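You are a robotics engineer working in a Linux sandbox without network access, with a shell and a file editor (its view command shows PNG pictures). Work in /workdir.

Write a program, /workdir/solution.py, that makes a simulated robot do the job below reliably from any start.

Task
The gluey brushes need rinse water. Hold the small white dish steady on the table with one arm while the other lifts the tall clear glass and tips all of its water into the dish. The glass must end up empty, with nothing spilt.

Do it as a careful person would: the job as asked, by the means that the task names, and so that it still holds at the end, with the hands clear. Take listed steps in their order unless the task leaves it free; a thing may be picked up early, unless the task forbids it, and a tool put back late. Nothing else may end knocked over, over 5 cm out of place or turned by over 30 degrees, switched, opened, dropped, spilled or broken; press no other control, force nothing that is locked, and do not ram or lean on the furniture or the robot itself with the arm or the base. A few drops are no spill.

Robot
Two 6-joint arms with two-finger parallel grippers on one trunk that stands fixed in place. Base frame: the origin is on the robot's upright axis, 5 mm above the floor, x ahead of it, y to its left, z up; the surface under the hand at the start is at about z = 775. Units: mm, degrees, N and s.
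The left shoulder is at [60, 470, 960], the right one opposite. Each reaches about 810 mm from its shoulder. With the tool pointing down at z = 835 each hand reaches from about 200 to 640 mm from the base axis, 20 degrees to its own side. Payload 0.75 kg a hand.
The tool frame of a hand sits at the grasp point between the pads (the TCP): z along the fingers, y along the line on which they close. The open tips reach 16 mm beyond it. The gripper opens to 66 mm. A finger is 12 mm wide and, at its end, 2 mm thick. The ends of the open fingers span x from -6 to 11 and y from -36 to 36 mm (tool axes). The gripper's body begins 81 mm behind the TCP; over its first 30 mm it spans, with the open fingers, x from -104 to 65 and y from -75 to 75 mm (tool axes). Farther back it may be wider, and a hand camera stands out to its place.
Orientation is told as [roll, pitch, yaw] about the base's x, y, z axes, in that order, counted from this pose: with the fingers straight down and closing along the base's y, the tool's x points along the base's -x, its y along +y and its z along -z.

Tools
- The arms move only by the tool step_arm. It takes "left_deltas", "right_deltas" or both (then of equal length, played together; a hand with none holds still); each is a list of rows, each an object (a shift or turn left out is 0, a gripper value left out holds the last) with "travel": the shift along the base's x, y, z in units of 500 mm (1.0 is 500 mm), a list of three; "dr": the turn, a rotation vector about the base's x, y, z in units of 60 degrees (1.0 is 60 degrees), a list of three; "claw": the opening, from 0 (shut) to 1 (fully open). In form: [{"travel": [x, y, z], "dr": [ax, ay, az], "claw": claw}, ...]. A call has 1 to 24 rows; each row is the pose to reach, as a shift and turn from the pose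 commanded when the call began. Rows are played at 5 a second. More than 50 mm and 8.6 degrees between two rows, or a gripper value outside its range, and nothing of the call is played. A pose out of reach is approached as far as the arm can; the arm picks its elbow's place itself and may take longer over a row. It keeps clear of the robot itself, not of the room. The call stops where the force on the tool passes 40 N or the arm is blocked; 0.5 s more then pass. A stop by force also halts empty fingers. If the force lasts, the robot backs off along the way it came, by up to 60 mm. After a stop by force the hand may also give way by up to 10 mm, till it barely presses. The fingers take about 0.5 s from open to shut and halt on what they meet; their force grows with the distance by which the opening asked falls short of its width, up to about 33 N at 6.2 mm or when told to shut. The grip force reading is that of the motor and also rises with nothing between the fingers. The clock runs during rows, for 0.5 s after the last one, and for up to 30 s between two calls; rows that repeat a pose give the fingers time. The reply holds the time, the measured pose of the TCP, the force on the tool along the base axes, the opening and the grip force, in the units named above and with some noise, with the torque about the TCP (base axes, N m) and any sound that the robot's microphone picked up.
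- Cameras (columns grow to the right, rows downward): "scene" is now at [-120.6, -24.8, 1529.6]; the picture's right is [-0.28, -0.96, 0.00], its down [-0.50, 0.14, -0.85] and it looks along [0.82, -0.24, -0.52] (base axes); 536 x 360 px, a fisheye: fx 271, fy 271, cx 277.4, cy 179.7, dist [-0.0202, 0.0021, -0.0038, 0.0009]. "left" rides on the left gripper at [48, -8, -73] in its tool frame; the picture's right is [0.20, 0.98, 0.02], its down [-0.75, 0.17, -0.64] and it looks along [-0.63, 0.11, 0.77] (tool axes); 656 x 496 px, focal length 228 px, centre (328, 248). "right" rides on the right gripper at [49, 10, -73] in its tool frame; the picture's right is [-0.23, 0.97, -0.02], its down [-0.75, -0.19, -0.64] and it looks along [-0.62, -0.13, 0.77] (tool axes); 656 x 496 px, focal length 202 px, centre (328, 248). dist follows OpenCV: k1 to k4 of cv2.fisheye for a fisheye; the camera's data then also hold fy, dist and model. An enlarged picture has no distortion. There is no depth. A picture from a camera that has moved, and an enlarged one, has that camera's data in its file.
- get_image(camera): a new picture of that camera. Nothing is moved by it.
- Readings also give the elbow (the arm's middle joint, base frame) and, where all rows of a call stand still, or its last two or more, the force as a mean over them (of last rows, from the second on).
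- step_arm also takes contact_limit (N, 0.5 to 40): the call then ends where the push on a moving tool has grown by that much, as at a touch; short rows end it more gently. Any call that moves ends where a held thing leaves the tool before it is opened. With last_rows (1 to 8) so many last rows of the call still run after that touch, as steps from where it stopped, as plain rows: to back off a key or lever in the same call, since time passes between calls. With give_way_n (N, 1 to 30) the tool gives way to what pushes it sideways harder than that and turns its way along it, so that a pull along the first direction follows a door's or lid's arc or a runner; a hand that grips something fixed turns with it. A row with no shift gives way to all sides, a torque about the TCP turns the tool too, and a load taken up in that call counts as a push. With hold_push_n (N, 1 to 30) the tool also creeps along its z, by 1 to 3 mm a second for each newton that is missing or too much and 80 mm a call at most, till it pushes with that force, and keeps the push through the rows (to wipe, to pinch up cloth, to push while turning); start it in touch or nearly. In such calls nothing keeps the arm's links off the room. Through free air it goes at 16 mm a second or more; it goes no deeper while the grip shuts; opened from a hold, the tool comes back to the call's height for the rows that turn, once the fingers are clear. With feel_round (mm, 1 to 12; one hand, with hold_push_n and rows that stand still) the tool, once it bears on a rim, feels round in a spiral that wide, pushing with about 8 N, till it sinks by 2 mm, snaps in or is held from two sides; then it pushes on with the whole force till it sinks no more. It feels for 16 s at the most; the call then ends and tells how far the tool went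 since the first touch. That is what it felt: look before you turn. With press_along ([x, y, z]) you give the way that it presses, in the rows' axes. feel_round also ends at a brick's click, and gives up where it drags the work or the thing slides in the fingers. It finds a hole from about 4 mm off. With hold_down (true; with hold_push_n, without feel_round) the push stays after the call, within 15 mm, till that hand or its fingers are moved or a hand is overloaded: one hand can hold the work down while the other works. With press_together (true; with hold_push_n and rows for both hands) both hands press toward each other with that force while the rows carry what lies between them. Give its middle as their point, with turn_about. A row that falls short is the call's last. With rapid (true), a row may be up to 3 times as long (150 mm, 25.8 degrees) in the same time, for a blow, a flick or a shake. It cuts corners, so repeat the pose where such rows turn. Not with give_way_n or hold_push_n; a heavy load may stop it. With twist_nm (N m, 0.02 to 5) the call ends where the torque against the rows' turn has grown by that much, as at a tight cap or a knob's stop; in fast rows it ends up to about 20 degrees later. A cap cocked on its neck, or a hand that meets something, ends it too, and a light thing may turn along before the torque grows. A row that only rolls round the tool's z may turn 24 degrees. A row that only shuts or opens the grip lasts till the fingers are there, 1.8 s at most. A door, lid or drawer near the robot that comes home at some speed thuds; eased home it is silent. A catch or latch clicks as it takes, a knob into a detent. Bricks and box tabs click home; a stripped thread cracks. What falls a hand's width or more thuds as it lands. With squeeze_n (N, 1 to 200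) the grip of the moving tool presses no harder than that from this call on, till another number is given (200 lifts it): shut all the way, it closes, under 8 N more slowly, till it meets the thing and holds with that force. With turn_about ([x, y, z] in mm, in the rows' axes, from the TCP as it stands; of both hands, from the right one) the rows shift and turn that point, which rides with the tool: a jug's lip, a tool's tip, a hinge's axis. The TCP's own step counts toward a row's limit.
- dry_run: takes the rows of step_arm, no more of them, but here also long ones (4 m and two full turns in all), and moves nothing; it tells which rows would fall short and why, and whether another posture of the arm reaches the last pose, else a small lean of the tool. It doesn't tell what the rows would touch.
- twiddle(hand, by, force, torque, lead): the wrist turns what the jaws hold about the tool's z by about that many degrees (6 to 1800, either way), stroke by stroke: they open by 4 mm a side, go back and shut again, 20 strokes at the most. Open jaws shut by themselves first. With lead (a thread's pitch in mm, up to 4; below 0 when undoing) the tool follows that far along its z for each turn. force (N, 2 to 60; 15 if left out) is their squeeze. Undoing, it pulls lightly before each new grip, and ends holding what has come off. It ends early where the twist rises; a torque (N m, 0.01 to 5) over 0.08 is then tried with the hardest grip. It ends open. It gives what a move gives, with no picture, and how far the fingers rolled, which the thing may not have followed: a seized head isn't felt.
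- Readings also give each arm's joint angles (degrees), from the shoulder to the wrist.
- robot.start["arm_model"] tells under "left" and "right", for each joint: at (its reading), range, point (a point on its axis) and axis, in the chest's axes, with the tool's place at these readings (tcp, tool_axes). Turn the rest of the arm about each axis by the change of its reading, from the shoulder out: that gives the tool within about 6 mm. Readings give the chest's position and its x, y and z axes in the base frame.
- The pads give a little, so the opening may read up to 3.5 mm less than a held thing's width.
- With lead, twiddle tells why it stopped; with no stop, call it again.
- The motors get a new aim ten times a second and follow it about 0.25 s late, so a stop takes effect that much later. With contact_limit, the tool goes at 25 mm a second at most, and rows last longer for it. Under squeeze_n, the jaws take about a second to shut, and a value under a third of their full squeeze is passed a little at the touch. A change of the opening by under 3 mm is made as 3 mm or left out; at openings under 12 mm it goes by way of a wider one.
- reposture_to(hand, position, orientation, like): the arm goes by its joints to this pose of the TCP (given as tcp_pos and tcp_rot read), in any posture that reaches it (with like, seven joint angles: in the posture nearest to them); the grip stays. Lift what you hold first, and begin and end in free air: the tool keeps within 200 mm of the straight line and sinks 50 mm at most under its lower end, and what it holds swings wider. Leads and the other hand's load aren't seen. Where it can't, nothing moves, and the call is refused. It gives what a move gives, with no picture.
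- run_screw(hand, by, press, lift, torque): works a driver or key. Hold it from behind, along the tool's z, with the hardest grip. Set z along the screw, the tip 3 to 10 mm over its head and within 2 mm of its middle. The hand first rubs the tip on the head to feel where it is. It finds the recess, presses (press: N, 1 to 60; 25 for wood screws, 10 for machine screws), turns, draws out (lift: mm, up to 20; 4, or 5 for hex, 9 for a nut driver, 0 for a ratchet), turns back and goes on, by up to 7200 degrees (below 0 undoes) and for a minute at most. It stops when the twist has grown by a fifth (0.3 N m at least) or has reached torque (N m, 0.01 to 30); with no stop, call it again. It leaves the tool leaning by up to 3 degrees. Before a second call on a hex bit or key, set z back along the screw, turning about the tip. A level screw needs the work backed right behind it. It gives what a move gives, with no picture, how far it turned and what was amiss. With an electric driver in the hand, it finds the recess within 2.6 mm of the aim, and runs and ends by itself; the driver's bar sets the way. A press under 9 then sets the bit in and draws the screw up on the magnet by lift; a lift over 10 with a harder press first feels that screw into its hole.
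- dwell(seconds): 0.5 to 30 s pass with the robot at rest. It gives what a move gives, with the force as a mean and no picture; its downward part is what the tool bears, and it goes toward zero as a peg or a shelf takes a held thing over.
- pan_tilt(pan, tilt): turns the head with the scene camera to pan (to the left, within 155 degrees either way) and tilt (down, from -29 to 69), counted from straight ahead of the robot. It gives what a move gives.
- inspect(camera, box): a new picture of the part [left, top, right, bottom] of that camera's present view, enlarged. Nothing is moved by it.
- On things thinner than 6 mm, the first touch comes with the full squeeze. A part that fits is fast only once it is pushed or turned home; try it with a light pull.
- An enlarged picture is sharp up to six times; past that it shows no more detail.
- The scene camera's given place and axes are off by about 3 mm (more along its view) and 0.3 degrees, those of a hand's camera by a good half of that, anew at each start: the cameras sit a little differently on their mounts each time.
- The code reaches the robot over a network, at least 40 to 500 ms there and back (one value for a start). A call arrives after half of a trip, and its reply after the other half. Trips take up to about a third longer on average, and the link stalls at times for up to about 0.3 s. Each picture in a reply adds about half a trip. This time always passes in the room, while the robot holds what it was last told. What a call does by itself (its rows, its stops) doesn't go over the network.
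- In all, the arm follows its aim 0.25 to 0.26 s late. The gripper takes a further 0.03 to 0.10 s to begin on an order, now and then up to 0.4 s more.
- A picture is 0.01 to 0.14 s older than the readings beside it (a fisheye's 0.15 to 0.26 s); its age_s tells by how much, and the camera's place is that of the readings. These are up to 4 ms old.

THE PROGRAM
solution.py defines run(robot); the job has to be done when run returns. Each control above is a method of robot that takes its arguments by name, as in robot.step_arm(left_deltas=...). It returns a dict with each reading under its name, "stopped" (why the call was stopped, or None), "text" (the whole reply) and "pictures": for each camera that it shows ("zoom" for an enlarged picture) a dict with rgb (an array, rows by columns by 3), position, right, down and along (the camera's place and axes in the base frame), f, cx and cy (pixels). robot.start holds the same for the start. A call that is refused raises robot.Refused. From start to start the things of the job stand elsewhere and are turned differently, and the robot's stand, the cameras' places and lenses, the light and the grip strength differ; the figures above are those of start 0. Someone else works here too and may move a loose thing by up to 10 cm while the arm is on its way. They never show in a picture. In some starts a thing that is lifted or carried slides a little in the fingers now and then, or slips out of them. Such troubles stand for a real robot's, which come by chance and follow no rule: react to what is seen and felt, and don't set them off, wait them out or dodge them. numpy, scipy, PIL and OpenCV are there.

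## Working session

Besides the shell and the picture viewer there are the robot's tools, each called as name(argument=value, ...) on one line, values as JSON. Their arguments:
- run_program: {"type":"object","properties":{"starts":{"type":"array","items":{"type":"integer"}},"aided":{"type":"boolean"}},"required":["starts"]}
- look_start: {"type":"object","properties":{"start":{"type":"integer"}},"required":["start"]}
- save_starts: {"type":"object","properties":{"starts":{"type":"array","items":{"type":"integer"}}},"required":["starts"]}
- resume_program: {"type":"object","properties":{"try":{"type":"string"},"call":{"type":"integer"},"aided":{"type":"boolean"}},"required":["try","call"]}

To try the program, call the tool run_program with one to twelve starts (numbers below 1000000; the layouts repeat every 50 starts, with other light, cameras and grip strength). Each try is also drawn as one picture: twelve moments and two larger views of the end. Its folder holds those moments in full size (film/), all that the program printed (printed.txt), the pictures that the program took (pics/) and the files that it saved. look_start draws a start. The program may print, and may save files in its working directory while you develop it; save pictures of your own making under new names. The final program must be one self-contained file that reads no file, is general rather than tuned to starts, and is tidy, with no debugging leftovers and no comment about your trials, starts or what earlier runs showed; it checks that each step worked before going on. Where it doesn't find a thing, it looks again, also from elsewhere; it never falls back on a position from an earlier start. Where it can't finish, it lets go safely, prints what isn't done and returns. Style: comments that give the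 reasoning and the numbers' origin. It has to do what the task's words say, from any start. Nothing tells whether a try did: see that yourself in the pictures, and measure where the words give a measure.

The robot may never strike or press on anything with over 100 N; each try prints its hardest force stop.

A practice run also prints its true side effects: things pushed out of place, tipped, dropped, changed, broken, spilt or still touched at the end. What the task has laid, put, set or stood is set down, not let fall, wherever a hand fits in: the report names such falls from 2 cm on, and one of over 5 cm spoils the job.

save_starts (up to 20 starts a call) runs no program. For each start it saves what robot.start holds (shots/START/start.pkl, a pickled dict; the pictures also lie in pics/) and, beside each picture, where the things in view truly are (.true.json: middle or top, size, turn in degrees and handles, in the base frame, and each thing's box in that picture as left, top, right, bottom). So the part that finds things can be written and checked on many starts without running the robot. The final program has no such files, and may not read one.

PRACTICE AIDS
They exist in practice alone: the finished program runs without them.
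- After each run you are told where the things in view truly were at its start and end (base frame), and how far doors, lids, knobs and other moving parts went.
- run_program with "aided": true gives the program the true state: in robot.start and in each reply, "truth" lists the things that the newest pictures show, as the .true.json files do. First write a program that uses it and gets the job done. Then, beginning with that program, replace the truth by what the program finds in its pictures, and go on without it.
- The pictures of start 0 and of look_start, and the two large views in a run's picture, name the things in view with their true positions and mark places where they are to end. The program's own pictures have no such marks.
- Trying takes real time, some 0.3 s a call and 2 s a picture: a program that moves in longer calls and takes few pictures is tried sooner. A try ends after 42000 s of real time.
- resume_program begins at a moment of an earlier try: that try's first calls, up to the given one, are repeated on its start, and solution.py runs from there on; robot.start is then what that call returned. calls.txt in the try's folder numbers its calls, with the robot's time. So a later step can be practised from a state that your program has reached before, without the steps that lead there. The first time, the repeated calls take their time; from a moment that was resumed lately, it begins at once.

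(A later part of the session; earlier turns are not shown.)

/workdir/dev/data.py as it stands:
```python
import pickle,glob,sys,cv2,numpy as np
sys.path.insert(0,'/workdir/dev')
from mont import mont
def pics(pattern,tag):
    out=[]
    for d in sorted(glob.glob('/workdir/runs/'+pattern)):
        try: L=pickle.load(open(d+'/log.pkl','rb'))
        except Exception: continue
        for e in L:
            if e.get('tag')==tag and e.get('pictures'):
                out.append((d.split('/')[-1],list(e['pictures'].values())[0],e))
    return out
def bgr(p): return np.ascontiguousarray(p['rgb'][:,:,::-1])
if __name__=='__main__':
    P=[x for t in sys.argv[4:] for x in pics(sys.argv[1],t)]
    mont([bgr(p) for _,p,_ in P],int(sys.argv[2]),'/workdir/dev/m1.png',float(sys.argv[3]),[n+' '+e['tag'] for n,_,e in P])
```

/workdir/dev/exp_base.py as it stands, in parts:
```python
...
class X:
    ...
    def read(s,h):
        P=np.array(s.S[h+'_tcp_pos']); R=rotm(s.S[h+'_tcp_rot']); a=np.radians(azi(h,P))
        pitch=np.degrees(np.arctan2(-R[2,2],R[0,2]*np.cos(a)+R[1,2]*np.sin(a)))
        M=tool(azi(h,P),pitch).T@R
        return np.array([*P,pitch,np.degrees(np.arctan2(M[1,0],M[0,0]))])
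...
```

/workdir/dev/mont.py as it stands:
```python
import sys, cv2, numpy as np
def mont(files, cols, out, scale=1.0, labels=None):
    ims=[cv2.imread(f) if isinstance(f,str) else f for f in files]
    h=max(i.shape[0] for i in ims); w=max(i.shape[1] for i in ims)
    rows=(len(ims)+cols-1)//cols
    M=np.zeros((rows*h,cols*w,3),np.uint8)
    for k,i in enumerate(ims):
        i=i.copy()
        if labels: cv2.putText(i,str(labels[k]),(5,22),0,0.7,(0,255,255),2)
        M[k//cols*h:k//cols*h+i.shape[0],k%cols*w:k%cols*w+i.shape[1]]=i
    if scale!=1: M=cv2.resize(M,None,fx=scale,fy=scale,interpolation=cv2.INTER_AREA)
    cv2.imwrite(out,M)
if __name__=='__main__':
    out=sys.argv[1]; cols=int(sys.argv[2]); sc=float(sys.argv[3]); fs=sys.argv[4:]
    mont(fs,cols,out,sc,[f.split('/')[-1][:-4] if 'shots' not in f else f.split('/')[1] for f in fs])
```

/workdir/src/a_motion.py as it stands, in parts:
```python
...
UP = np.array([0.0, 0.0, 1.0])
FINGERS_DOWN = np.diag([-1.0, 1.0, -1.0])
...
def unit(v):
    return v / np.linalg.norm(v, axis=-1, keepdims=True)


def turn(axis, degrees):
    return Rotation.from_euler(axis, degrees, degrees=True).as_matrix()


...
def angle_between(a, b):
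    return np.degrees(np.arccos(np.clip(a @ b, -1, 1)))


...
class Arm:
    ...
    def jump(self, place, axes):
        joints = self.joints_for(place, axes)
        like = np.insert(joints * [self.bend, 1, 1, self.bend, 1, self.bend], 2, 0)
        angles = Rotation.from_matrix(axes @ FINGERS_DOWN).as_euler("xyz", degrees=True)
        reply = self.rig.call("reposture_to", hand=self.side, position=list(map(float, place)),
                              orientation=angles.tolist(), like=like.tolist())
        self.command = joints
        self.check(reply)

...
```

View /workdir/dev/m2.png

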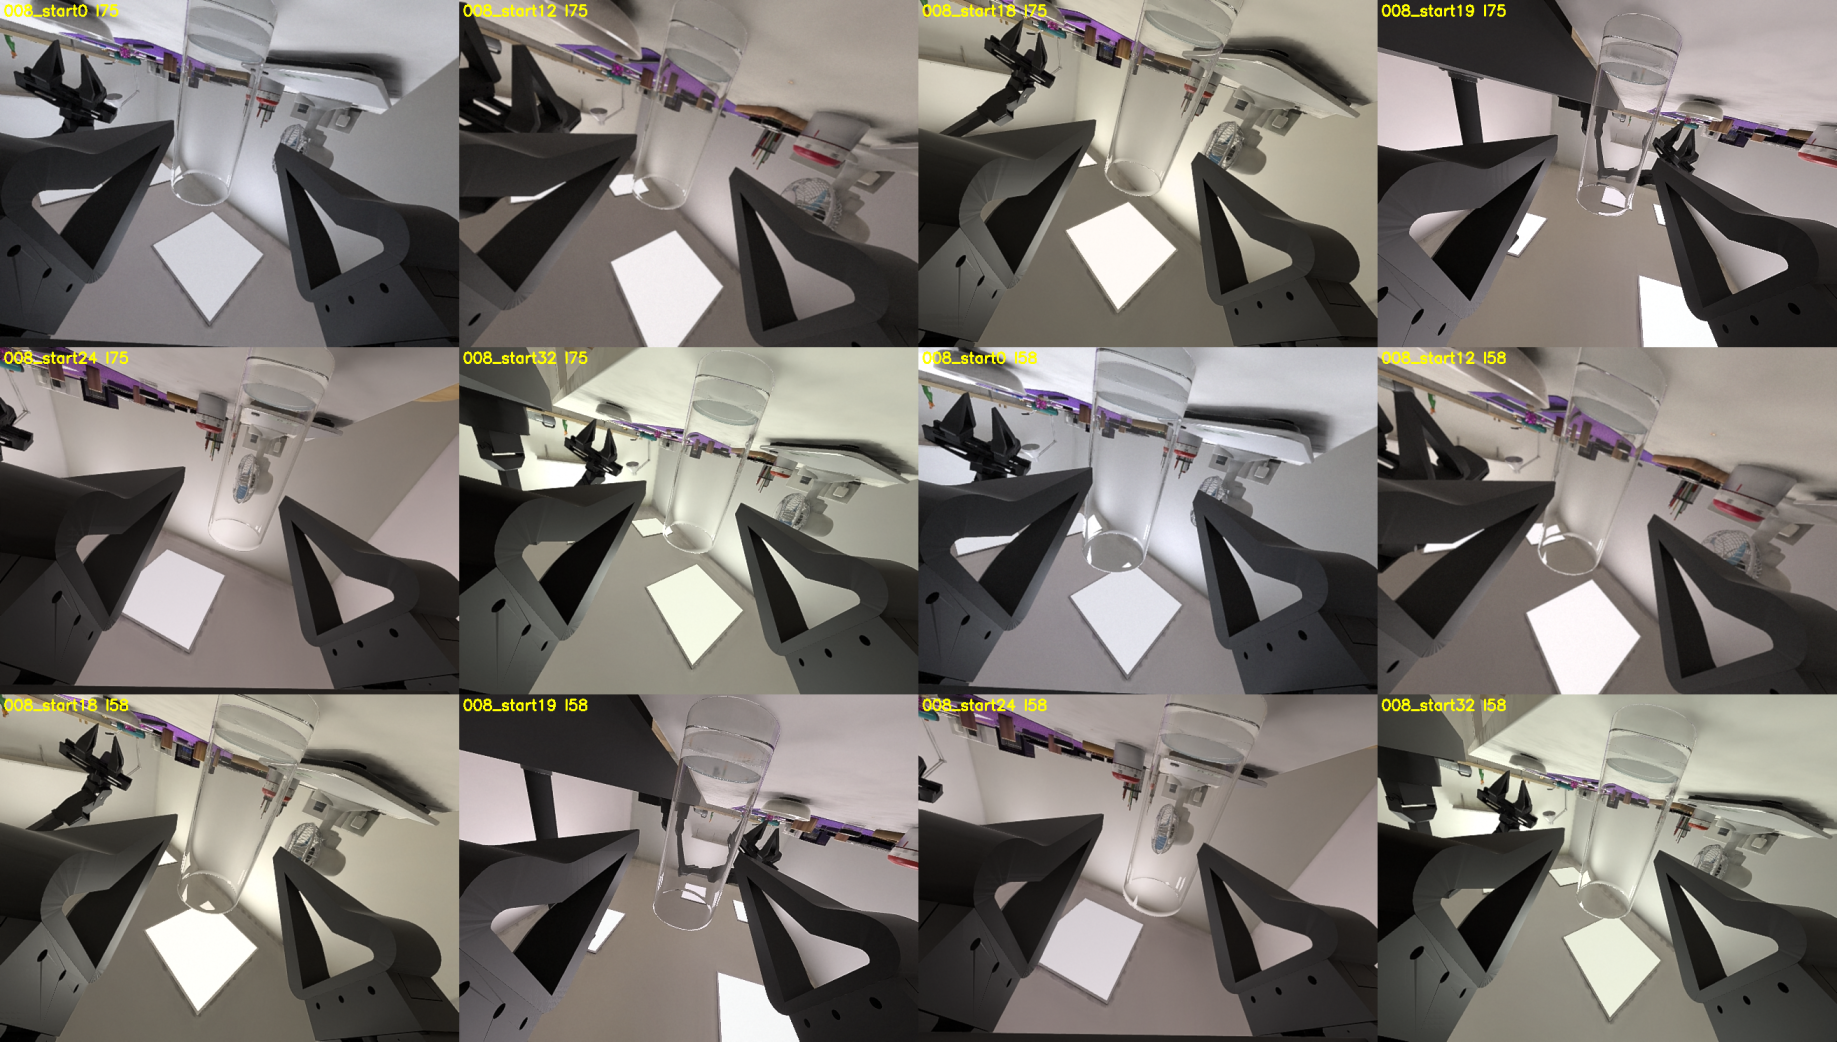

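View /workdir/dev/m1.png

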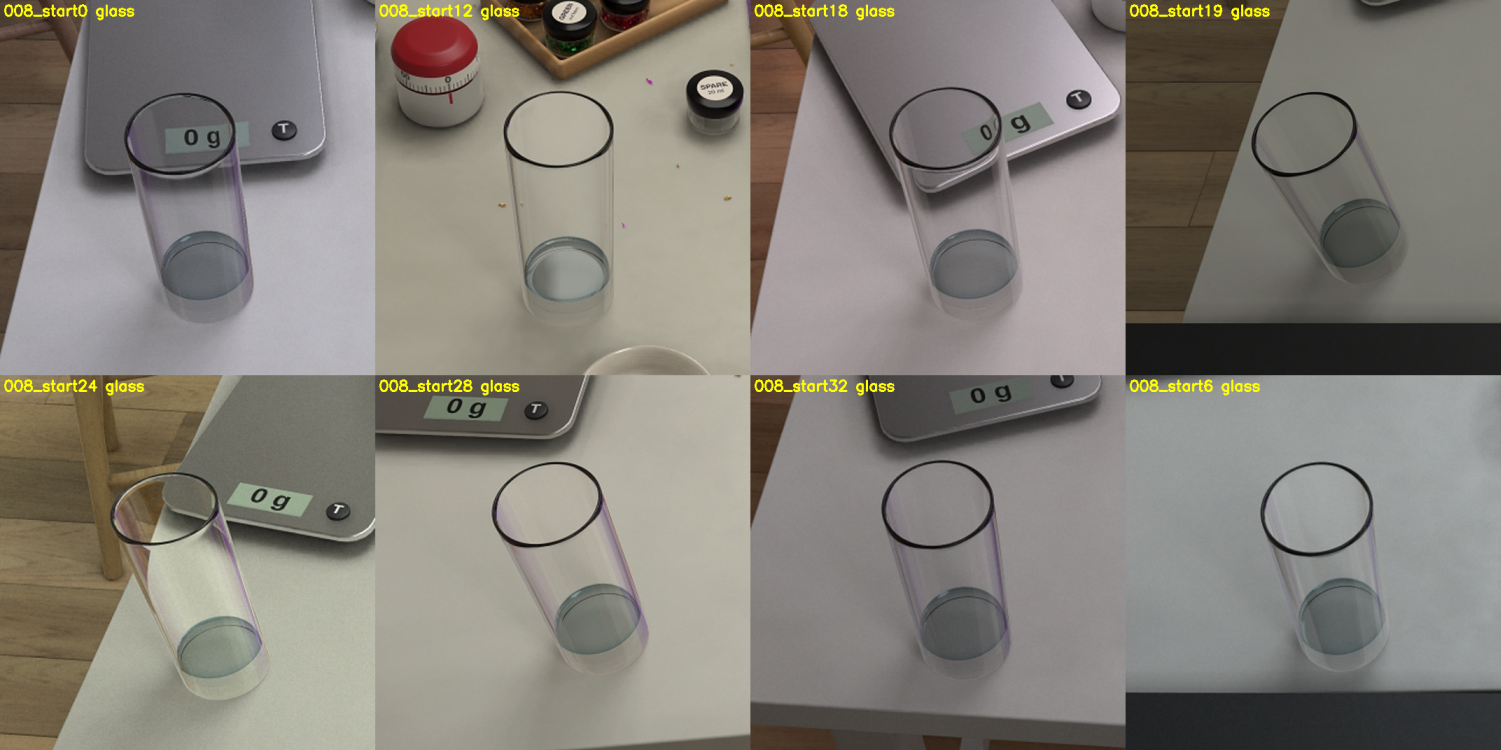

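```bash
cd /workdir && cat > src/b_vision.py <<'EOF'


GLASS_HEIGHT, GLASS_RIM, GLASS_FOOT, GLASS_FLOOR = 150.0, 30.6, 28.5, 16.0
DISH_HEIGHT = 29.0
DISH_PROFILE = np.array([[43.6, 29.0], [44.5, 27.5], [42.5, 20.0], [38.5, 12.0], [31.0, 5.0]])


class View:
    def __init__(self, picture):
        self.picture = picture
        self.position = np.array(picture["position"])
        self.axes = np.array([picture["right"], picture["down"], picture["along"]])
        self.shade = np.log(picture["rgb"].astype(np.float32).mean(axis=2) + 20)

    def project(self, points):
        x, y, z = np.moveaxis((points - self.position) @ self.axes.T, -1, 0)
        scale = self.picture["f"] / np.maximum(z, 1)
        if self.picture.get("model") == "fisheye":
            off_axis = np.maximum(np.hypot(x, y), 1e-6)
            angle = np.arctan2(off_axis, z)
            bent = angle * np.polyval([*self.picture["dist"][::-1], 1], angle**2)
            scale = self.picture["f"] * bent / off_axis
        return np.stack([self.picture["cx"] + scale * x, self.picture["cy"] + scale * y], axis=-1)

    def edges(self):
        smooth = cv2.GaussianBlur(self.shade, (0, 0), EDGE_SIGMA)
        dx, dy = (cv2.Sobel(smooth, cv2.CV_32F, *order, scale=1 / 8) for order in ((1, 0), (0, 1)))
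        crest = cv2.Canny(np.int16(dx * 2e4), np.int16(dy * 2e4), 1, 1, L2gradient=True) > 0
        slope = np.hypot(dx, dy) + 1e-9
        grain = max(GRAIN * np.percentile(slope, 30), 0.002)
        weight = crest / (slope**2 + grain**2)
        return np.dstack([(dx**2 - dy**2) * weight, 2 * dx * dy * weight]).astype(np.float32)


EDGE_SIGMA, GRAIN = 1.2, 3


def sample(image, pixels):
    return cv2.remap(image, pixels.astype(np.float32), None, cv2.INTER_LINEAR)


def arc(radius, height, count, half=180.0):
    angle = np.radians(np.linspace(-half, half, count + 1))
    return np.stack([radius * np.cos(angle), radius * np.sin(angle), np.full_like(angle, height)], axis=1)


def dish_outline(eye):
    rings = np.vstack([arc(radius, height, 72) for radius, height in DISH_PROFILE])
    shadow = eye[:2] + (rings - eye)[:, :2] * (eye[2] / (eye[2] - rings[:, 2:]))
    hull = cv2.convexHull(shadow.astype(np.float32), returnPoints=False)[:, 0]
    return [rings[np.append(hull, hull[0])] - DISH_HEIGHT * UP]


def glass_outline(eye):
    cosine = min(GLASS_RIM / eye[0], 1)
    sides = [np.linspace([GLASS_RIM * cosine, GLASS_RIM * sine, -5],
                         [GLASS_FOOT * cosine, GLASS_FOOT * sine, 5 - GLASS_HEIGHT], 21)
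             for sine in np.sqrt(1 - cosine**2) * np.array([1, -1])]
    return [arc(GLASS_RIM, 0, 48), *sides, arc(GLASS_FOOT - 1, GLASS_FLOOR - GLASS_HEIGHT, 14, half=75)]


def frames_facing(eye, tops, axes):
    across = unit(np.cross(axes, eye - tops))
    return np.stack([np.cross(across, axes), across, axes], axis=-2)


def trace(view, outline, tops, axes):
    """The outline's pixels for each pose; returns middles and directions of its little strokes."""
    frames = frames_facing(view.position, tops, axes)
    lines = outline(frames[0] @ (view.position - tops[0]))
    pixels = [view.project(tops[:, None] + line @ frames) for line in lines]
    return (np.hstack([(p[:, 1:] + p[:, :-1]) / 2 for p in pixels]),
            np.hstack([np.diff(p, axis=1) for p in pixels]))


def agreement(field, middles, strokes):
    dx, dy = np.moveaxis(unit(strokes + 1e-9), -1, 0)
    found = sample(field, middles)
    return np.clip(found[..., 0] * (dy**2 - dx**2) - found[..., 1] * 2 * dx * dy, -0.2, 1.2)


def widen(edges, pixels):
    return cv2.GaussianBlur(edges, (0, 0), pixels) * np.float32(pixels * np.sqrt(2 * np.pi))


def fit(view, outline, top, axis, spread, lean, blurs):
    dice = np.random.default_rng(0)
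    edges = view.edges()
    sideways = frames_facing(view.position, top, axis)[:2] * np.radians(lean)
    per_mm = view.picture["f"] / ((top - view.position) @ view.axes[2])
    guesses = np.vstack([np.zeros(5), dice.normal(size=(6000, 5))])
    for blur in blurs:
        field = widen(edges, max(blur * per_mm, 1.0))
        for _ in range(6):
            tops, axes = top + guesses[:, :3] * spread, unit(axis + guesses[:, 3:] @ sideways)
            scores = agreement(field, *trace(view, outline, tops, axes)).mean(axis=1)
            ranks = np.argsort(0.003 * (guesses**2).sum(axis=1) - scores)[:50]
            best = guesses[ranks]
            a, b, c = best[dice.integers(len(best), size=(3, 500))]
            guesses = np.vstack([best, a + 0.6 * (b - c) + 0.02 * blur * dice.normal(size=a.shape)])
    return tops[ranks[0]], axes[ranks[0]], scores[ranks[0]]


def scan(view, outline, middle, half):
    steps = np.arange(-half, half, 4.0)
    tops = middle + np.stack(np.meshgrid(steps, steps, [0]), axis=-1).reshape(-1, 3)
    tops = np.vstack([middle, tops])
    field = widen(view.edges(), 2.0)
    scores = agreement(field, *trace(view, outline, tops, np.broadcast_to(UP, tops.shape))).mean(axis=1)
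    found = []
    for _ in range(3):
        best = scores.argmax()
        found.append((scores[best], tops[best]))
        scores[np.linalg.norm(tops - tops[best], axis=1) < 30] = -1
    return found
EOF
cat > dev/vt.py <<'EOF'
import sys,time; sys.path.insert(0,'dev')
from data import *
exec(open('src/a_motion.py').read()); exec(open('src/b_vision.py').read())
np.set_printoptions(precision=1,suppress=True,linewidth=200)
def top(e,n):
    t=e['T'][n]; return np.array([*t['centre'][:2],t['foot_top_z'][0]+(150 if n=='tall glass' else 29)])
def draw(v,outline,t,a,im=None,col=(0,0,255)):
    im=bgr(v.picture).copy() if im is None else im
    m,_=trace(v,outline,t[None],a[None])
    for q in m[0]: cv2.circle(im,(int(q[0]*16),int(q[1]*16)),20,col,-1,cv2.LINE_AA,4)
    return im
EOF
cat > dev/t1.py <<'EOF'
exec(open('dev/vt.py').read())
for tag,mid in (('tileL',[400,190,780]),('tileR',[420,-170,780])):
  for n,p,e in pics('00[78]*',tag):
    v=View(p); s=n+' '+tag
    for name,o,h in (('tall glass',glass_outline,150),('small dish',dish_outline,29)):
        t0=time.time(); r=scan(v,o,np.array(mid)+h*UP,300); T=top(e,name)
        s+=' | '+' '.join(f'{a:.2f}@{np.linalg.norm((b-T)[:2]):3.0f}' for a,b in r)
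    print(s,round(time.time()-t0,2))
G={n:(p,e) for n,p,e in pics('00[78]*','glass')}
for n,p,e in pics('00[78]*','dish'):
    T=top(e,'small dish'); t0=time.time(); t,a,s=fit(View(p),dish_outline,T+[8,-8,5],UP,10,0,(4,2,1,0.5)); v=View(p); d=unit(T-v.position)
    p,e=G[n]; T2=top(e,'tall glass'); t2,a2,s2=fit(View(p),glass_outline,T2+[8,-8,5],UP,10,0,(4,2,1.2)); d2=unit(T2-v.position)
    print(n,t-T,f'{(t-T)@d:.1f} {s:.2f}',t2-T2,f'{(t2-T2)@d2:.1f} {s2:.2f}',round(time.time()-t0,2))
EOF
python3 dev/t1.py
```

```text
007_start19 tileL | 1.03@  4 0.45@214 0.40@371 | 1.09@  4 0.51@276 0.48@394 0.15
007_start38 tileL | 1.04@  5 0.48@ 53 0.46@266 | 0.97@  8 0.55@286 0.45@ 36 0.14
008_start0 tileL | 0.92@ 14 0.36@285 0.35@323 | 0.60@321 0.57@469 0.47@567 0.15
008_start12 tileL | 1.02@  4 0.49@203 0.43@409 | 1.09@  7 0.53@529 0.53@259 0.14
008_start18 tileL | 0.97@  8 0.40@342 0.40@298 | 0.80@437 0.55@587 0.48@669 0.14
008_start19 tileL | 1.03@  4 0.45@214 0.40@371 | 1.09@  4 0.51@276 0.48@462 0.14
008_start24 tileL | 1.02@ 13 0.53@ 67 0.39@203 | 0.60@523 0.50@410 0.46@581 0.14
008_start28 tileL | 1.02@  8 0.47@217 0.39@323 | 1.01@  8 0.51@279 0.45@297 0.15
008_start32 tileL | 0.98@  3 0.47@203 0.36@248 | 0.53@381 0.39@594 0.37@719 0.15
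008_start6 tileL | 0.99@  4 0.42@451 0.36@492 | 0.61@  7 0.46@514 0.46@209 0.14
007_start19 tileR | 0.34@222 0.34@437 0.30@569 | 0.75@  4 0.51@486 0.43@305 0.14
007_start38 tileR | 1.04@  5 0.48@ 53 0.47@266 | 0.99@  8 0.56@ 36 0.55@286 0.14
008_start0 tileR | 0.44@273 0.35@292 0.33@522 | 0.94@ 11 0.54@345 0.47@343 0.15
008_start12 tileR | 1.01@  4 0.48@217 0.40@126 | 1.09@  7 0.51@259 0.43@348 0.14
008_start18 tileR | 0.39@362 0.36@194 0.35@311 | 0.96@ 15 0.50@ 18 0.47@111 0.14
008_start19 tileR | 0.34@432 0.34@222 0.30@569 | 0.75@  4 0.50@486 0.43@305 0.15
008_start24 tileR | 0.48@405 0.34@392 0.33@573 | 1.11@  7 0.46@ 32 0.36@235 0.15
008_start28 tileR | 0.48@217 0.33@282 0.32@387 | 1.00@  8 0.46@ 38 0.40@125 0.15
008_start32 tileR | 0.43@309 0.37@317 0.34@414 | 1.03@  1 0.40@290 0.39@273 0.15
008_start6 tileR | 0.44@182 0.31@508 0.28@231 | 1.00@  7 0.49@288 0.39@358 0.16
007_start19 [-1.5  1.7 -0.6] -0.3 0.94 [  8.    6.1 -12.5] 16.0 1.11 0.3
007_start38 [-0.3  5.1 -7.8] 6.3 0.85 [  7.9   4.2 -14.2] 15.2 1.14 0.29
008_start0 [-0.4  2.7 -7. ] 4.9 0.83 [ 12.5   5.9 -17.3] 21.8 1.08 0.31
008_start12 [-10.    3.5   7.8] -12.2 0.97 [ 15.9   4.9 -20.7] 26.0 1.14 0.31
008_start18 [-1.2 -5.   2.8] -1.4 0.80 [  9.3  -4.  -11.3] 13.7 1.15 0.31
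008_start19 [-1.9  1.6 -0.1] -0.9 0.94 [  7.2   5.9 -11.6] 14.9 1.10 0.31
008_start24 [ 0.3  8.  -4. ] 2.3 0.82 [ 12.4  13.6 -13.4] 21.7 1.12 0.3
008_start28 [ 3.1  3.8 -2.9] 4.4 0.84 [ 11.    8.5 -14.4] 19.9 1.12 0.29
008_start32 [ 2.  -1.6 -3.2] 4.1 0.85 [ 8.4  0.9 -9.9] 13.0 1.12 0.28
008_start6 [-1.5 -4.7 -3.3] 1.8 0.85 [ 3.4 -2.4 -9. ] 8.9 1.16 0.26
```

```bash
cd /workdir && cat > dev/t2.py <<'EOF'
exec(open('dev/vt.py').read())
ims=[]
def crop(v,im,T,h):
    u,w=v.project(T).astype(int); return cv2.resize(im[max(0,w-h):w+h,u-h:u+h],(500,500),interpolation=cv2.INTER_CUBIC)
for n,p,e in pics('008_start1[29]','dish'):
    T=top(e,'small dish'); v=View(p); t,a,s=fit(v,dish_outline,T+[8,-8,5],UP,10,0,(4,2,1,0.5))
    E=np.linalg.norm(v.edges(),axis=2); E=cv2.cvtColor((E*255).astype(np.uint8),cv2.COLOR_GRAY2BGR)
    ims+=[crop(v,bgr(p),T,125),crop(v,draw(v,dish_outline,t,a,E),T,125)]
for n,p,e in pics('008_start[12][24]','glass'):
    T=top(e,'tall glass'); v=View(p); t,a,s=fit(v,glass_outline,T+[8,-8,5],UP,10,0,(4,2,1.2))
    E=np.linalg.norm(v.edges(),axis=2); E=cv2.cvtColor((E*255).astype(np.uint8),cv2.COLOR_GRAY2BGR)
    ims+=[crop(v,bgr(p),T-70*UP,185),crop(v,draw(v,glass_outline,t,a,E),T-70*UP,185)]
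mont(ims,4,'dev/m1.png')
EOF
python3 dev/t2.py
```

```text
(no output)
```

View /workdir/dev/m1.png

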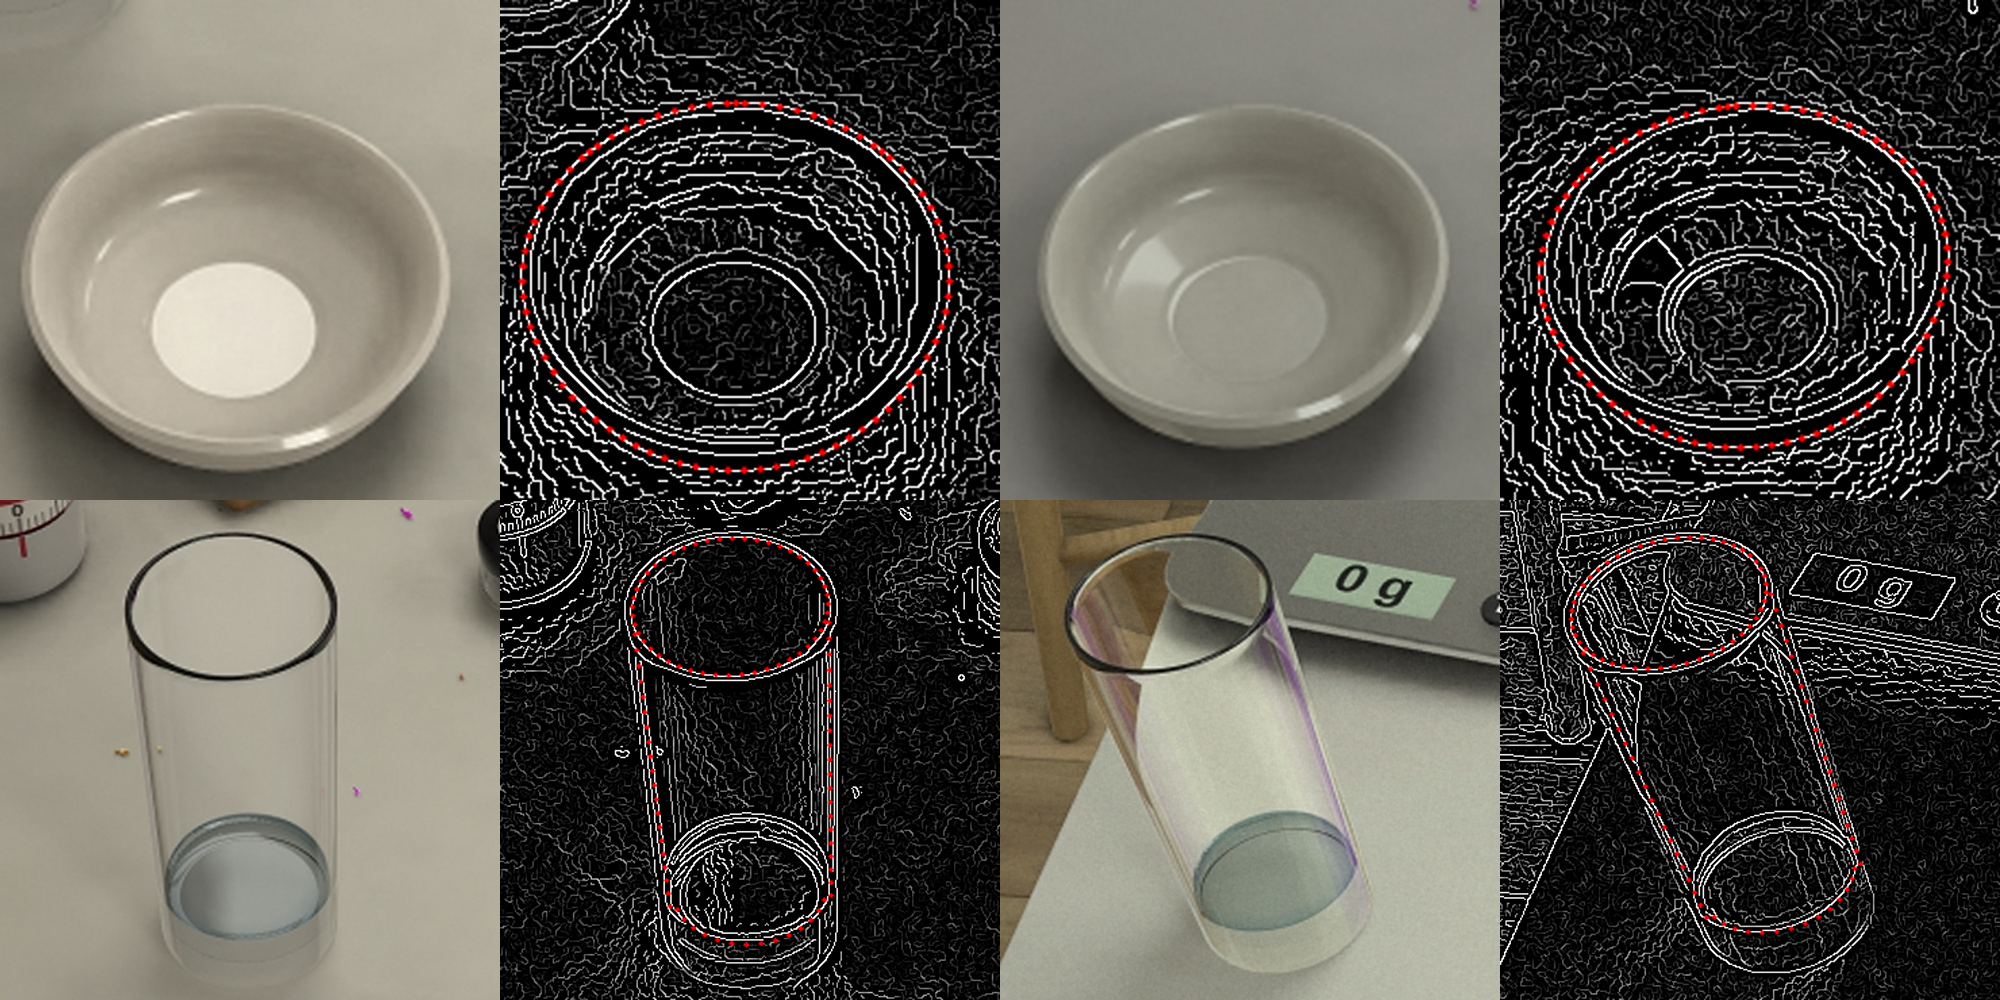

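```bash
cd /workdir && cat > src/b_vision.py <<'EOF'


GLASS_HEIGHT, GLASS_RIM, GLASS_FOOT, GLASS_FLOOR = 150.0, 30.6, 28.5, 16.0
DISH_HEIGHT = 29.0
DISH_PROFILE = np.array([[43.6, 29.0], [44.5, 27.5], [42.5, 20.0], [38.5, 12.0], [31.0, 5.0]])
EDGE_SIGMA, GRAIN = 1.2, 4


class View:
    def __init__(self, picture):
        self.picture = picture
        self.position = np.array(picture["position"])
        self.axes = np.array([picture["right"], picture["down"], picture["along"]])
        self.grey = picture["rgb"].astype(np.float32).mean(axis=2) + 20

    def project(self, points):
        x, y, z = np.moveaxis((points - self.position) @ self.axes.T, -1, 0)
        scale = self.picture["f"] / np.maximum(z, 1)
        if self.picture.get("model") == "fisheye":
            off_axis = np.maximum(np.hypot(x, y), 1e-6)
            angle = np.arctan2(off_axis, z)
            bent = angle * np.polyval([*self.picture["dist"][::-1], 1], angle**2)
            scale = self.picture["f"] * bent / off_axis
        return np.stack([self.picture["cx"] + scale * x, self.picture["cy"] + scale * y], axis=-1)

    def pixels_per_mm(self, point):
        return self.picture["f"] / ((point - self.position) @ self.axes[2])


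def sample(image, pixels):
    return cv2.remap(image, pixels.astype(np.float32), None, cv2.INTER_LINEAR)


def any_edge(view, width):
    smooth = cv2.GaussianBlur(np.log(view.grey), (0, 0), EDGE_SIGMA)
    smooth -= cv2.GaussianBlur(smooth, (0, 0), 4) * HP
    dx, dy = (cv2.Sobel(smooth, cv2.CV_32F, *order, scale=1 / 8) for order in ((1, 0), (0, 1)))
    crest = cv2.Canny(np.int16(dx * 2e4), np.int16(dy * 2e4), 1, 1, L2gradient=True) > 0
    grain = max(GRAIN * np.percentile(np.hypot(dx, dy), 30), 0.004)
    weight = crest / (dx**2 + dy**2 + grain**2) * width * np.sqrt(2 * np.pi)
    field = cv2.GaussianBlur(np.float32(np.dstack([(dx**2 - dy**2) * weight, 2 * dx * dy * weight])), (0, 0), width)

    def score(pixels, normals):
        nx, ny = np.moveaxis(normals, -1, 0)
        found = sample(field, pixels)
        return np.tanh(np.maximum(found[..., 0] * (nx**2 - ny**2) + found[..., 1] * 2 * nx * ny, -0.2))
    return score
HP=0

def sharp_step(view, width):
    grey = cv2.GaussianBlur(view.grey, (0, 0), 0.7 * width)

    def score(pixels, normals):
        a, b = (sample(grey, pixels + side * width * normals) for side in (1, -1))
        return np.tanh(np.abs(a - b) / (a + b + 1) / SAT)
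    return score
SAT=0.1

def dark_line(view, width):
    grey = cv2.GaussianBlur(view.grey, (0, 0), 0.35 * width)

    def score(pixels, normals):
        a, line, b = (sample(grey, pixels + side * width * normals) for side in (1, 0, -1))
        beside = 2 * a * b / (a + b + 1)
        depth = np.minimum(beside - line, 2 * (np.minimum(a, b) - line))
        return np.tanh(np.maximum(depth, 0) / (beside + 1) / 0.3)
    return score


def arc(radius, height, count, half=180.0):
    angle = np.radians(np.linspace(-half, half, count + 1))
    return np.stack([radius * np.cos(angle), radius * np.sin(angle), np.full_like(angle, height)], axis=1)


def dish_outline(eye):
    rings = np.vstack([arc(radius, height, 72) for radius, height in DISH_PROFILE])
    shadow = eye[:2] + (rings - eye)[:, :2] * (eye[2] / (eye[2] - rings[:, 2:]))
    hull = cv2.convexHull(shadow.astype(np.float32), returnPoints=False)[:, 0]
    return [rings[np.append(hull, hull[0])] - DISH_HEIGHT * UP]


def rim_outline(eye):
    return [arc(GLASS_RIM, 0, 72)]


def glass_outline(eye):
    cosine = min(GLASS_RIM / eye[0], 1)
    sides = [np.linspace([GLASS_RIM * cosine, GLASS_RIM * sine, -5],
                         [GLASS_FOOT * cosine, GLASS_FOOT * sine, 5 - GLASS_HEIGHT], 21)
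             for sine in np.sqrt(1 - cosine**2) * np.array([1, -1])]
    return [arc(GLASS_RIM, 0, 48), *sides, arc(GLASS_FOOT - 1, GLASS_FLOOR - GLASS_HEIGHT, 14, half=75)]


def frames_facing(eye, tops, axes):
    across = unit(np.cross(axes, eye - tops))
    return np.stack([np.cross(across, axes), across, axes], axis=-2)


def trace(view, outline, tops, axes):
    frames = frames_facing(view.position, tops, axes)
    lines = outline(frames[0] @ (view.position - tops[0]))
    pixels = [view.project(tops[:, None] + line @ frames) for line in lines]
    strokes = np.hstack([np.diff(p, axis=1) for p in pixels])
    return np.hstack([(p[:, 1:] + p[:, :-1]) / 2 for p in pixels]), unit(strokes[..., ::-1] * [1, -1] + 1e-9)


def fit(view, stages, top, axis, spread, lean):
    dice = np.random.default_rng(0)
    sideways = frames_facing(view.position, top, axis)[:2] * np.radians(lean)
    guesses = np.vstack([np.zeros(5), dice.normal(size=(6000, 5))])
    for outline, cue, width in stages:
        score = cue(view, max(width * view.pixels_per_mm(top), 1.0))
        for _ in range(7):
            tops, axes = top + guesses[:, :3] * spread, unit(axis + guesses[:, 3:] @ sideways)
            scores = score(*trace(view, outline, tops, axes)).mean(axis=1)
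            ranks = np.argsort(0.001 * width**2 * (guesses**2).sum(axis=1) * PRI - scores)[:50]
            best = guesses[ranks]
            a, b, c = best[dice.integers(len(best), size=(3, 500))]
            stir = dice.normal(size=a.shape) * 0.02
            stir[:, :3] += dice.normal(size=(len(a), 1)) * (top - view.position) / 400 / spread
            guesses = np.vstack([best, a + 0.6 * (b - c) + width * stir])
    return tops[ranks[0]], axes[ranks[0]], scores[ranks[0]]
PRI=0.3

DISH = [(dish_outline, any_edge, 4), (dish_outline, any_edge, 2), (dish_outline, sharp_step, 1.2), (dish_outline, sharp_step, 0.5)]
GLASS_FROM_ABOVE = [(glass_outline, any_edge, 4), (glass_outline, any_edge, 2), (rim_outline, dark_line, 2.5), (rim_outline, dark_line, 2)]
GLASS_FROM_SIDE = [(glass_outline, any_edge, 4), (glass_outline, any_edge, 2), (glass_outline, any_edge, 1.2)]


def scan(view, outline, middle, half):
    steps = np.arange(-half, half, 4.0)
    tops = middle + np.stack(np.meshgrid(steps, steps, [0]), axis=-1).reshape(-1, 3)
    tops = np.vstack([middle, tops])
    scores = any_edge(view, 2.0)(*trace(view, outline, tops, np.broadcast_to(UP, tops.shape))).mean(axis=1)
    found = []
    for _ in range(3):
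        best = scores.argmax()
        found.append((scores[best], tops[best]))
        scores[np.linalg.norm(tops - tops[best], axis=1) < 30] = -1
    return found
EOF
cat > dev/t1.py <<'EOF'
exec(open('dev/vt.py').read())
G={n:(p,e) for n,p,e in pics('00[78]*','glass')}
for n,p,e in pics('00[78]*','dish'):
    T=top(e,'small dish'); t0=time.time(); t,a,s=fit(View(p),DISH,T+[8,-8,5],UP,10,0); v=View(p); d=unit(T-v.position)
    p,e=G[n]; T2=top(e,'tall glass'); t2,a2,s2=fit(View(p),GLASS_FROM_ABOVE,T2+[8,-8,5],UP,10,0); d2=unit(T2-v.position)
    t3,a3,s3=fit(View(p),GLASS_FROM_ABOVE,T2+[-8,-8,15],unit(UP+[.05,0,0]),12,5)
    print(n,t-T,f'{(t-T)@d:.1f} {s:.2f}',t2-T2,f'{(t2-T2)@d2:.1f} {s2:.2f} | free {(t3-T2)@d2:.1f} {angle_between(a3,UP):.1f}',round(time.time()-t0,2))
EOF
python3 dev/t1.py
```

```text
007_start19 [ 1.4  2.7 -5.3] 5.2 0.69 [-4.7 -2.7  4.3] -6.8 0.93 | free -1.9 1.0 0.55
007_start38 [-1.1  5.3 -6.7] 4.9 0.62 [-13.3   4.5   3.5] -12.4 0.88 | free -12.1 0.2 0.52
008_start0 [ 1.1  2.1 -9.3] 7.7 0.59 [-8.9  1.6  3. ] -7.9 0.84 | free -7.6 0.4 0.53
008_start12 [-4.7  4.3 -0.6] -2.3 0.67 [-15.9   2.    9.7] -18.1 0.92 | free -14.9 0.5 0.52
008_start18 [-6.1 -3.   8.6] -9.2 0.76 [-9.2 -8.3  7.7] -13.1 0.87 | free -11.2 0.4 0.53
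008_start19 [ 1.4  2.7 -5.3] 5.2 0.69 [-4.4 -2.5  4. ] -6.3 0.93 | free -3.3 0.8 0.54
008_start24 [-1.7  8.2 -1.7] -0.7 0.65 [-16.2  -0.5  13.1] -19.7 0.66 | free -17.0 1.1 0.54
008_start28 [-0.6  3.3  1.2] -1.2 0.66 [-7.1 -1.7  8.2] -10.8 0.93 | free -5.0 1.2 0.57
008_start32 [ 2.3 -1.6 -3.7] 4.6 0.60 [-5.4 -3.2  7. ] -9.2 0.93 | free -6.4 1.0 0.58
008_start6 [ 1.9 -5.4 -8.3] 7.9 0.59 [-8.1 -5.7  7.8] -11.7 0.94 | free -8.9 1.0 0.59
```

```bash
cd /workdir && cat > dev/t3.py <<'EOF'
exec(open('dev/vt.py').read())
def dark_inside(view,width):
    grey = cv2.GaussianBlur(view.grey, (0, 0), 0.7 * width)
    def score(pixels, normals):
        a, b = (sample(grey, pixels + side * width * normals) for side in (1, -1))
        return np.tanh(np.maximum(SG*(a - b),0) / (a + b + 1) / 0.3)
    return score
G={n:(p,e) for n,p,e in pics('00[78]*','glass')}
for n,(p,e) in G.items():
    v=View(p);T2=top(e,'tall glass'); d2=unit(T2-v.position); out=n
    for SG,r in ((-1,32),(1,30)):
        t2,a2,s2=fit(v,GLASS_FROM_ABOVE+[(lambda eye:[arc(r,0,72)],dark_inside,1),(lambda eye:[arc(r,0,72)],dark_inside,.5)],T2+[8,-8,5],UP,10,0)
        out+=f' | {t2-T2} {(t2-T2)@d2:.1f} {s2:.2f}'
    print(out)
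ims=[]
GLASS_RIM=31
for tag,name,st,sp,le in (('r35','small dish',DISH,9,3),('r35z','small dish',DISH,9,3),('l75','tall glass',GLASS_FROM_SIDE,9,3),('l58','tall glass',GLASS_FROM_SIDE,9,3)):
  for n,p,e in pics('00[78]*',tag):
    v=View(p); T=top(e,name); t,a,s=fit(v,st,T,UP,sp,le)
    if tag[0]=='l':
        A=turn('xyz',e['state']['left_tcp_rot'])@FINGERS_DOWN; err=A.T@(t-70*a-T+70*UP)
    else: err=t-T
    print(tag,n,err,np.degrees(a[:2]),round(s,2))
    if tag=='l75': ims.append(draw(v,st[0][0],t,a)[:330,180:480])
mont(ims,4,'dev/m1.png',1.4)
EOF
python3 dev/t3.py
```

```text
007_start19 | [ 0.1  0.6 -2.8] 2.4 0.81 | [ 0.8  1.2 -3.6] 3.6 0.83
007_start38 | [-2.2  4.4 -6.2] 2.3 0.72 | [-2.7  4.4 -5.6] 1.5 0.79
008_start0 | [-4.3  2.7 -2. ] -1.0 0.68 | [-1.6  3.4 -4.7] 2.8 0.68
008_start12 | [-8.5  2.7  2.5] -7.8 0.78 | [-7.2  2.8  1.4] -6.1 0.86
008_start18 | [-1.7 -6.5 -0.1] -2.2 0.71 | [-2.9 -6.7  1.1] -3.9 0.74
008_start19 | [ 0.   0.6 -2.6] 2.2 0.81 | [ 0.9  1.2 -3.6] 3.6 0.83
008_start24 | [-0.8  7.3 -1.3] 2.8 0.54 | [-4.7  5.4  2.3] -2.8 0.70
008_start28 | [-1.6  1.3  1.1] -1.3 0.80 | [ 0.6  2.4 -1.3] 2.1 0.82
008_start32 | [-1.1 -2.1  1.4] -2.1 0.79 | [ 1.2 -1.5 -1.3] 1.5 0.82
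008_start6 | [-3.7 -4.5  1.1] -3.6 0.82 | [-2.4 -4.1 -0.5] -1.5 0.84
r35 008_start0 [-1.2  3.1 -3.1] [-5.   1.3] 0.55
r35 008_start12 [ 0.1  0.7 -1.8] [-2.2 -1.3] 0.54
r35 008_start18 [-5.3 -0.7 -4.4] [-2.2  2.4] 0.67
r35 008_start19 [ 1.2  0.7 -0.1] [-0.6 -1.4] 0.6
r35 008_start24 [-5.  -0.6 -7. ] [-2.1  3.3] 0.77
r35 008_start32 [ 18.9  -0.3 -59.4] [-7.1  6.7] 0.47
r35 008_start6 [-6.7  0.1 -6. ] [-1.4  3.1] 0.53
r35z 008_start0 [-0.6  2.  -3.4] [-4.5 -1. ] 0.57
r35z 008_start12 [  6.6   8.4 -17.4] [-8.6 -2.8] 0.36
r35z 008_start18 [-5.2 -0.7 -4.3] [-2.4  2.4] 0.7
r35z 008_start19 [1.4 1.2 1.3] [0.  0.7] 0.64
r35z 008_start24 [-4.8 -0.6 -6.6] [-1.9  3.4] 0.81
r35z 008_start32 [-15.6   3.2 -14.3] [2.  4.3] 0.12
r35z 008_start6 [-6.4  0.1 -5.8] [-0.8  2.9] 0.64
l75 007_start38 [ 9.6 14.  10.6] [ 7.5 -1.7] 0.52
l75 008_start0 [-11.  -15.2  -5.9] [-3.7  0.7] 0.64
l75 008_start12 [ -9.  -14.3  -0.3] [ 2.5 -4.5] 0.54
l75 008_start18 [-4.1  6.5 -0.5] [ 4.3 -2.8] 0.61
l75 008_start19 [-7.8 12.  -1.5] [-1.  -3.8] 0.65
l75 008_start24 [-6.1 21.4  1.6] [1.  0.9] 0.62
l75 008_start32 [-5.7 13.3  0.1] [ 3.2 -4.4] 0.58
l58 007_start38 [ 8.3 14.1 10.2] [ 6.8 -1.1] 0.51
l58 008_start0 [-21.6 -16.5  -0.8] [-0.9 -1. ] 0.64
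l58 008_start12 [ -9.  -14.2  -0.1] [ 0.7 -3.5] 0.65
l58 008_start18 [-7.4  6.8 -1.2] [ 5.8 -3.4] 0.6
l58 008_start19 [ 1.9  9.2 -8.9] [ 0.7 -1.5] 0.67
l58 008_start24 [-5.9 17.3 -3. ] [5.1 1.6] 0.61
l58 008_start32 [-5.8 12.2 -0.6] [ 2.7 -4.2] 0.64
```

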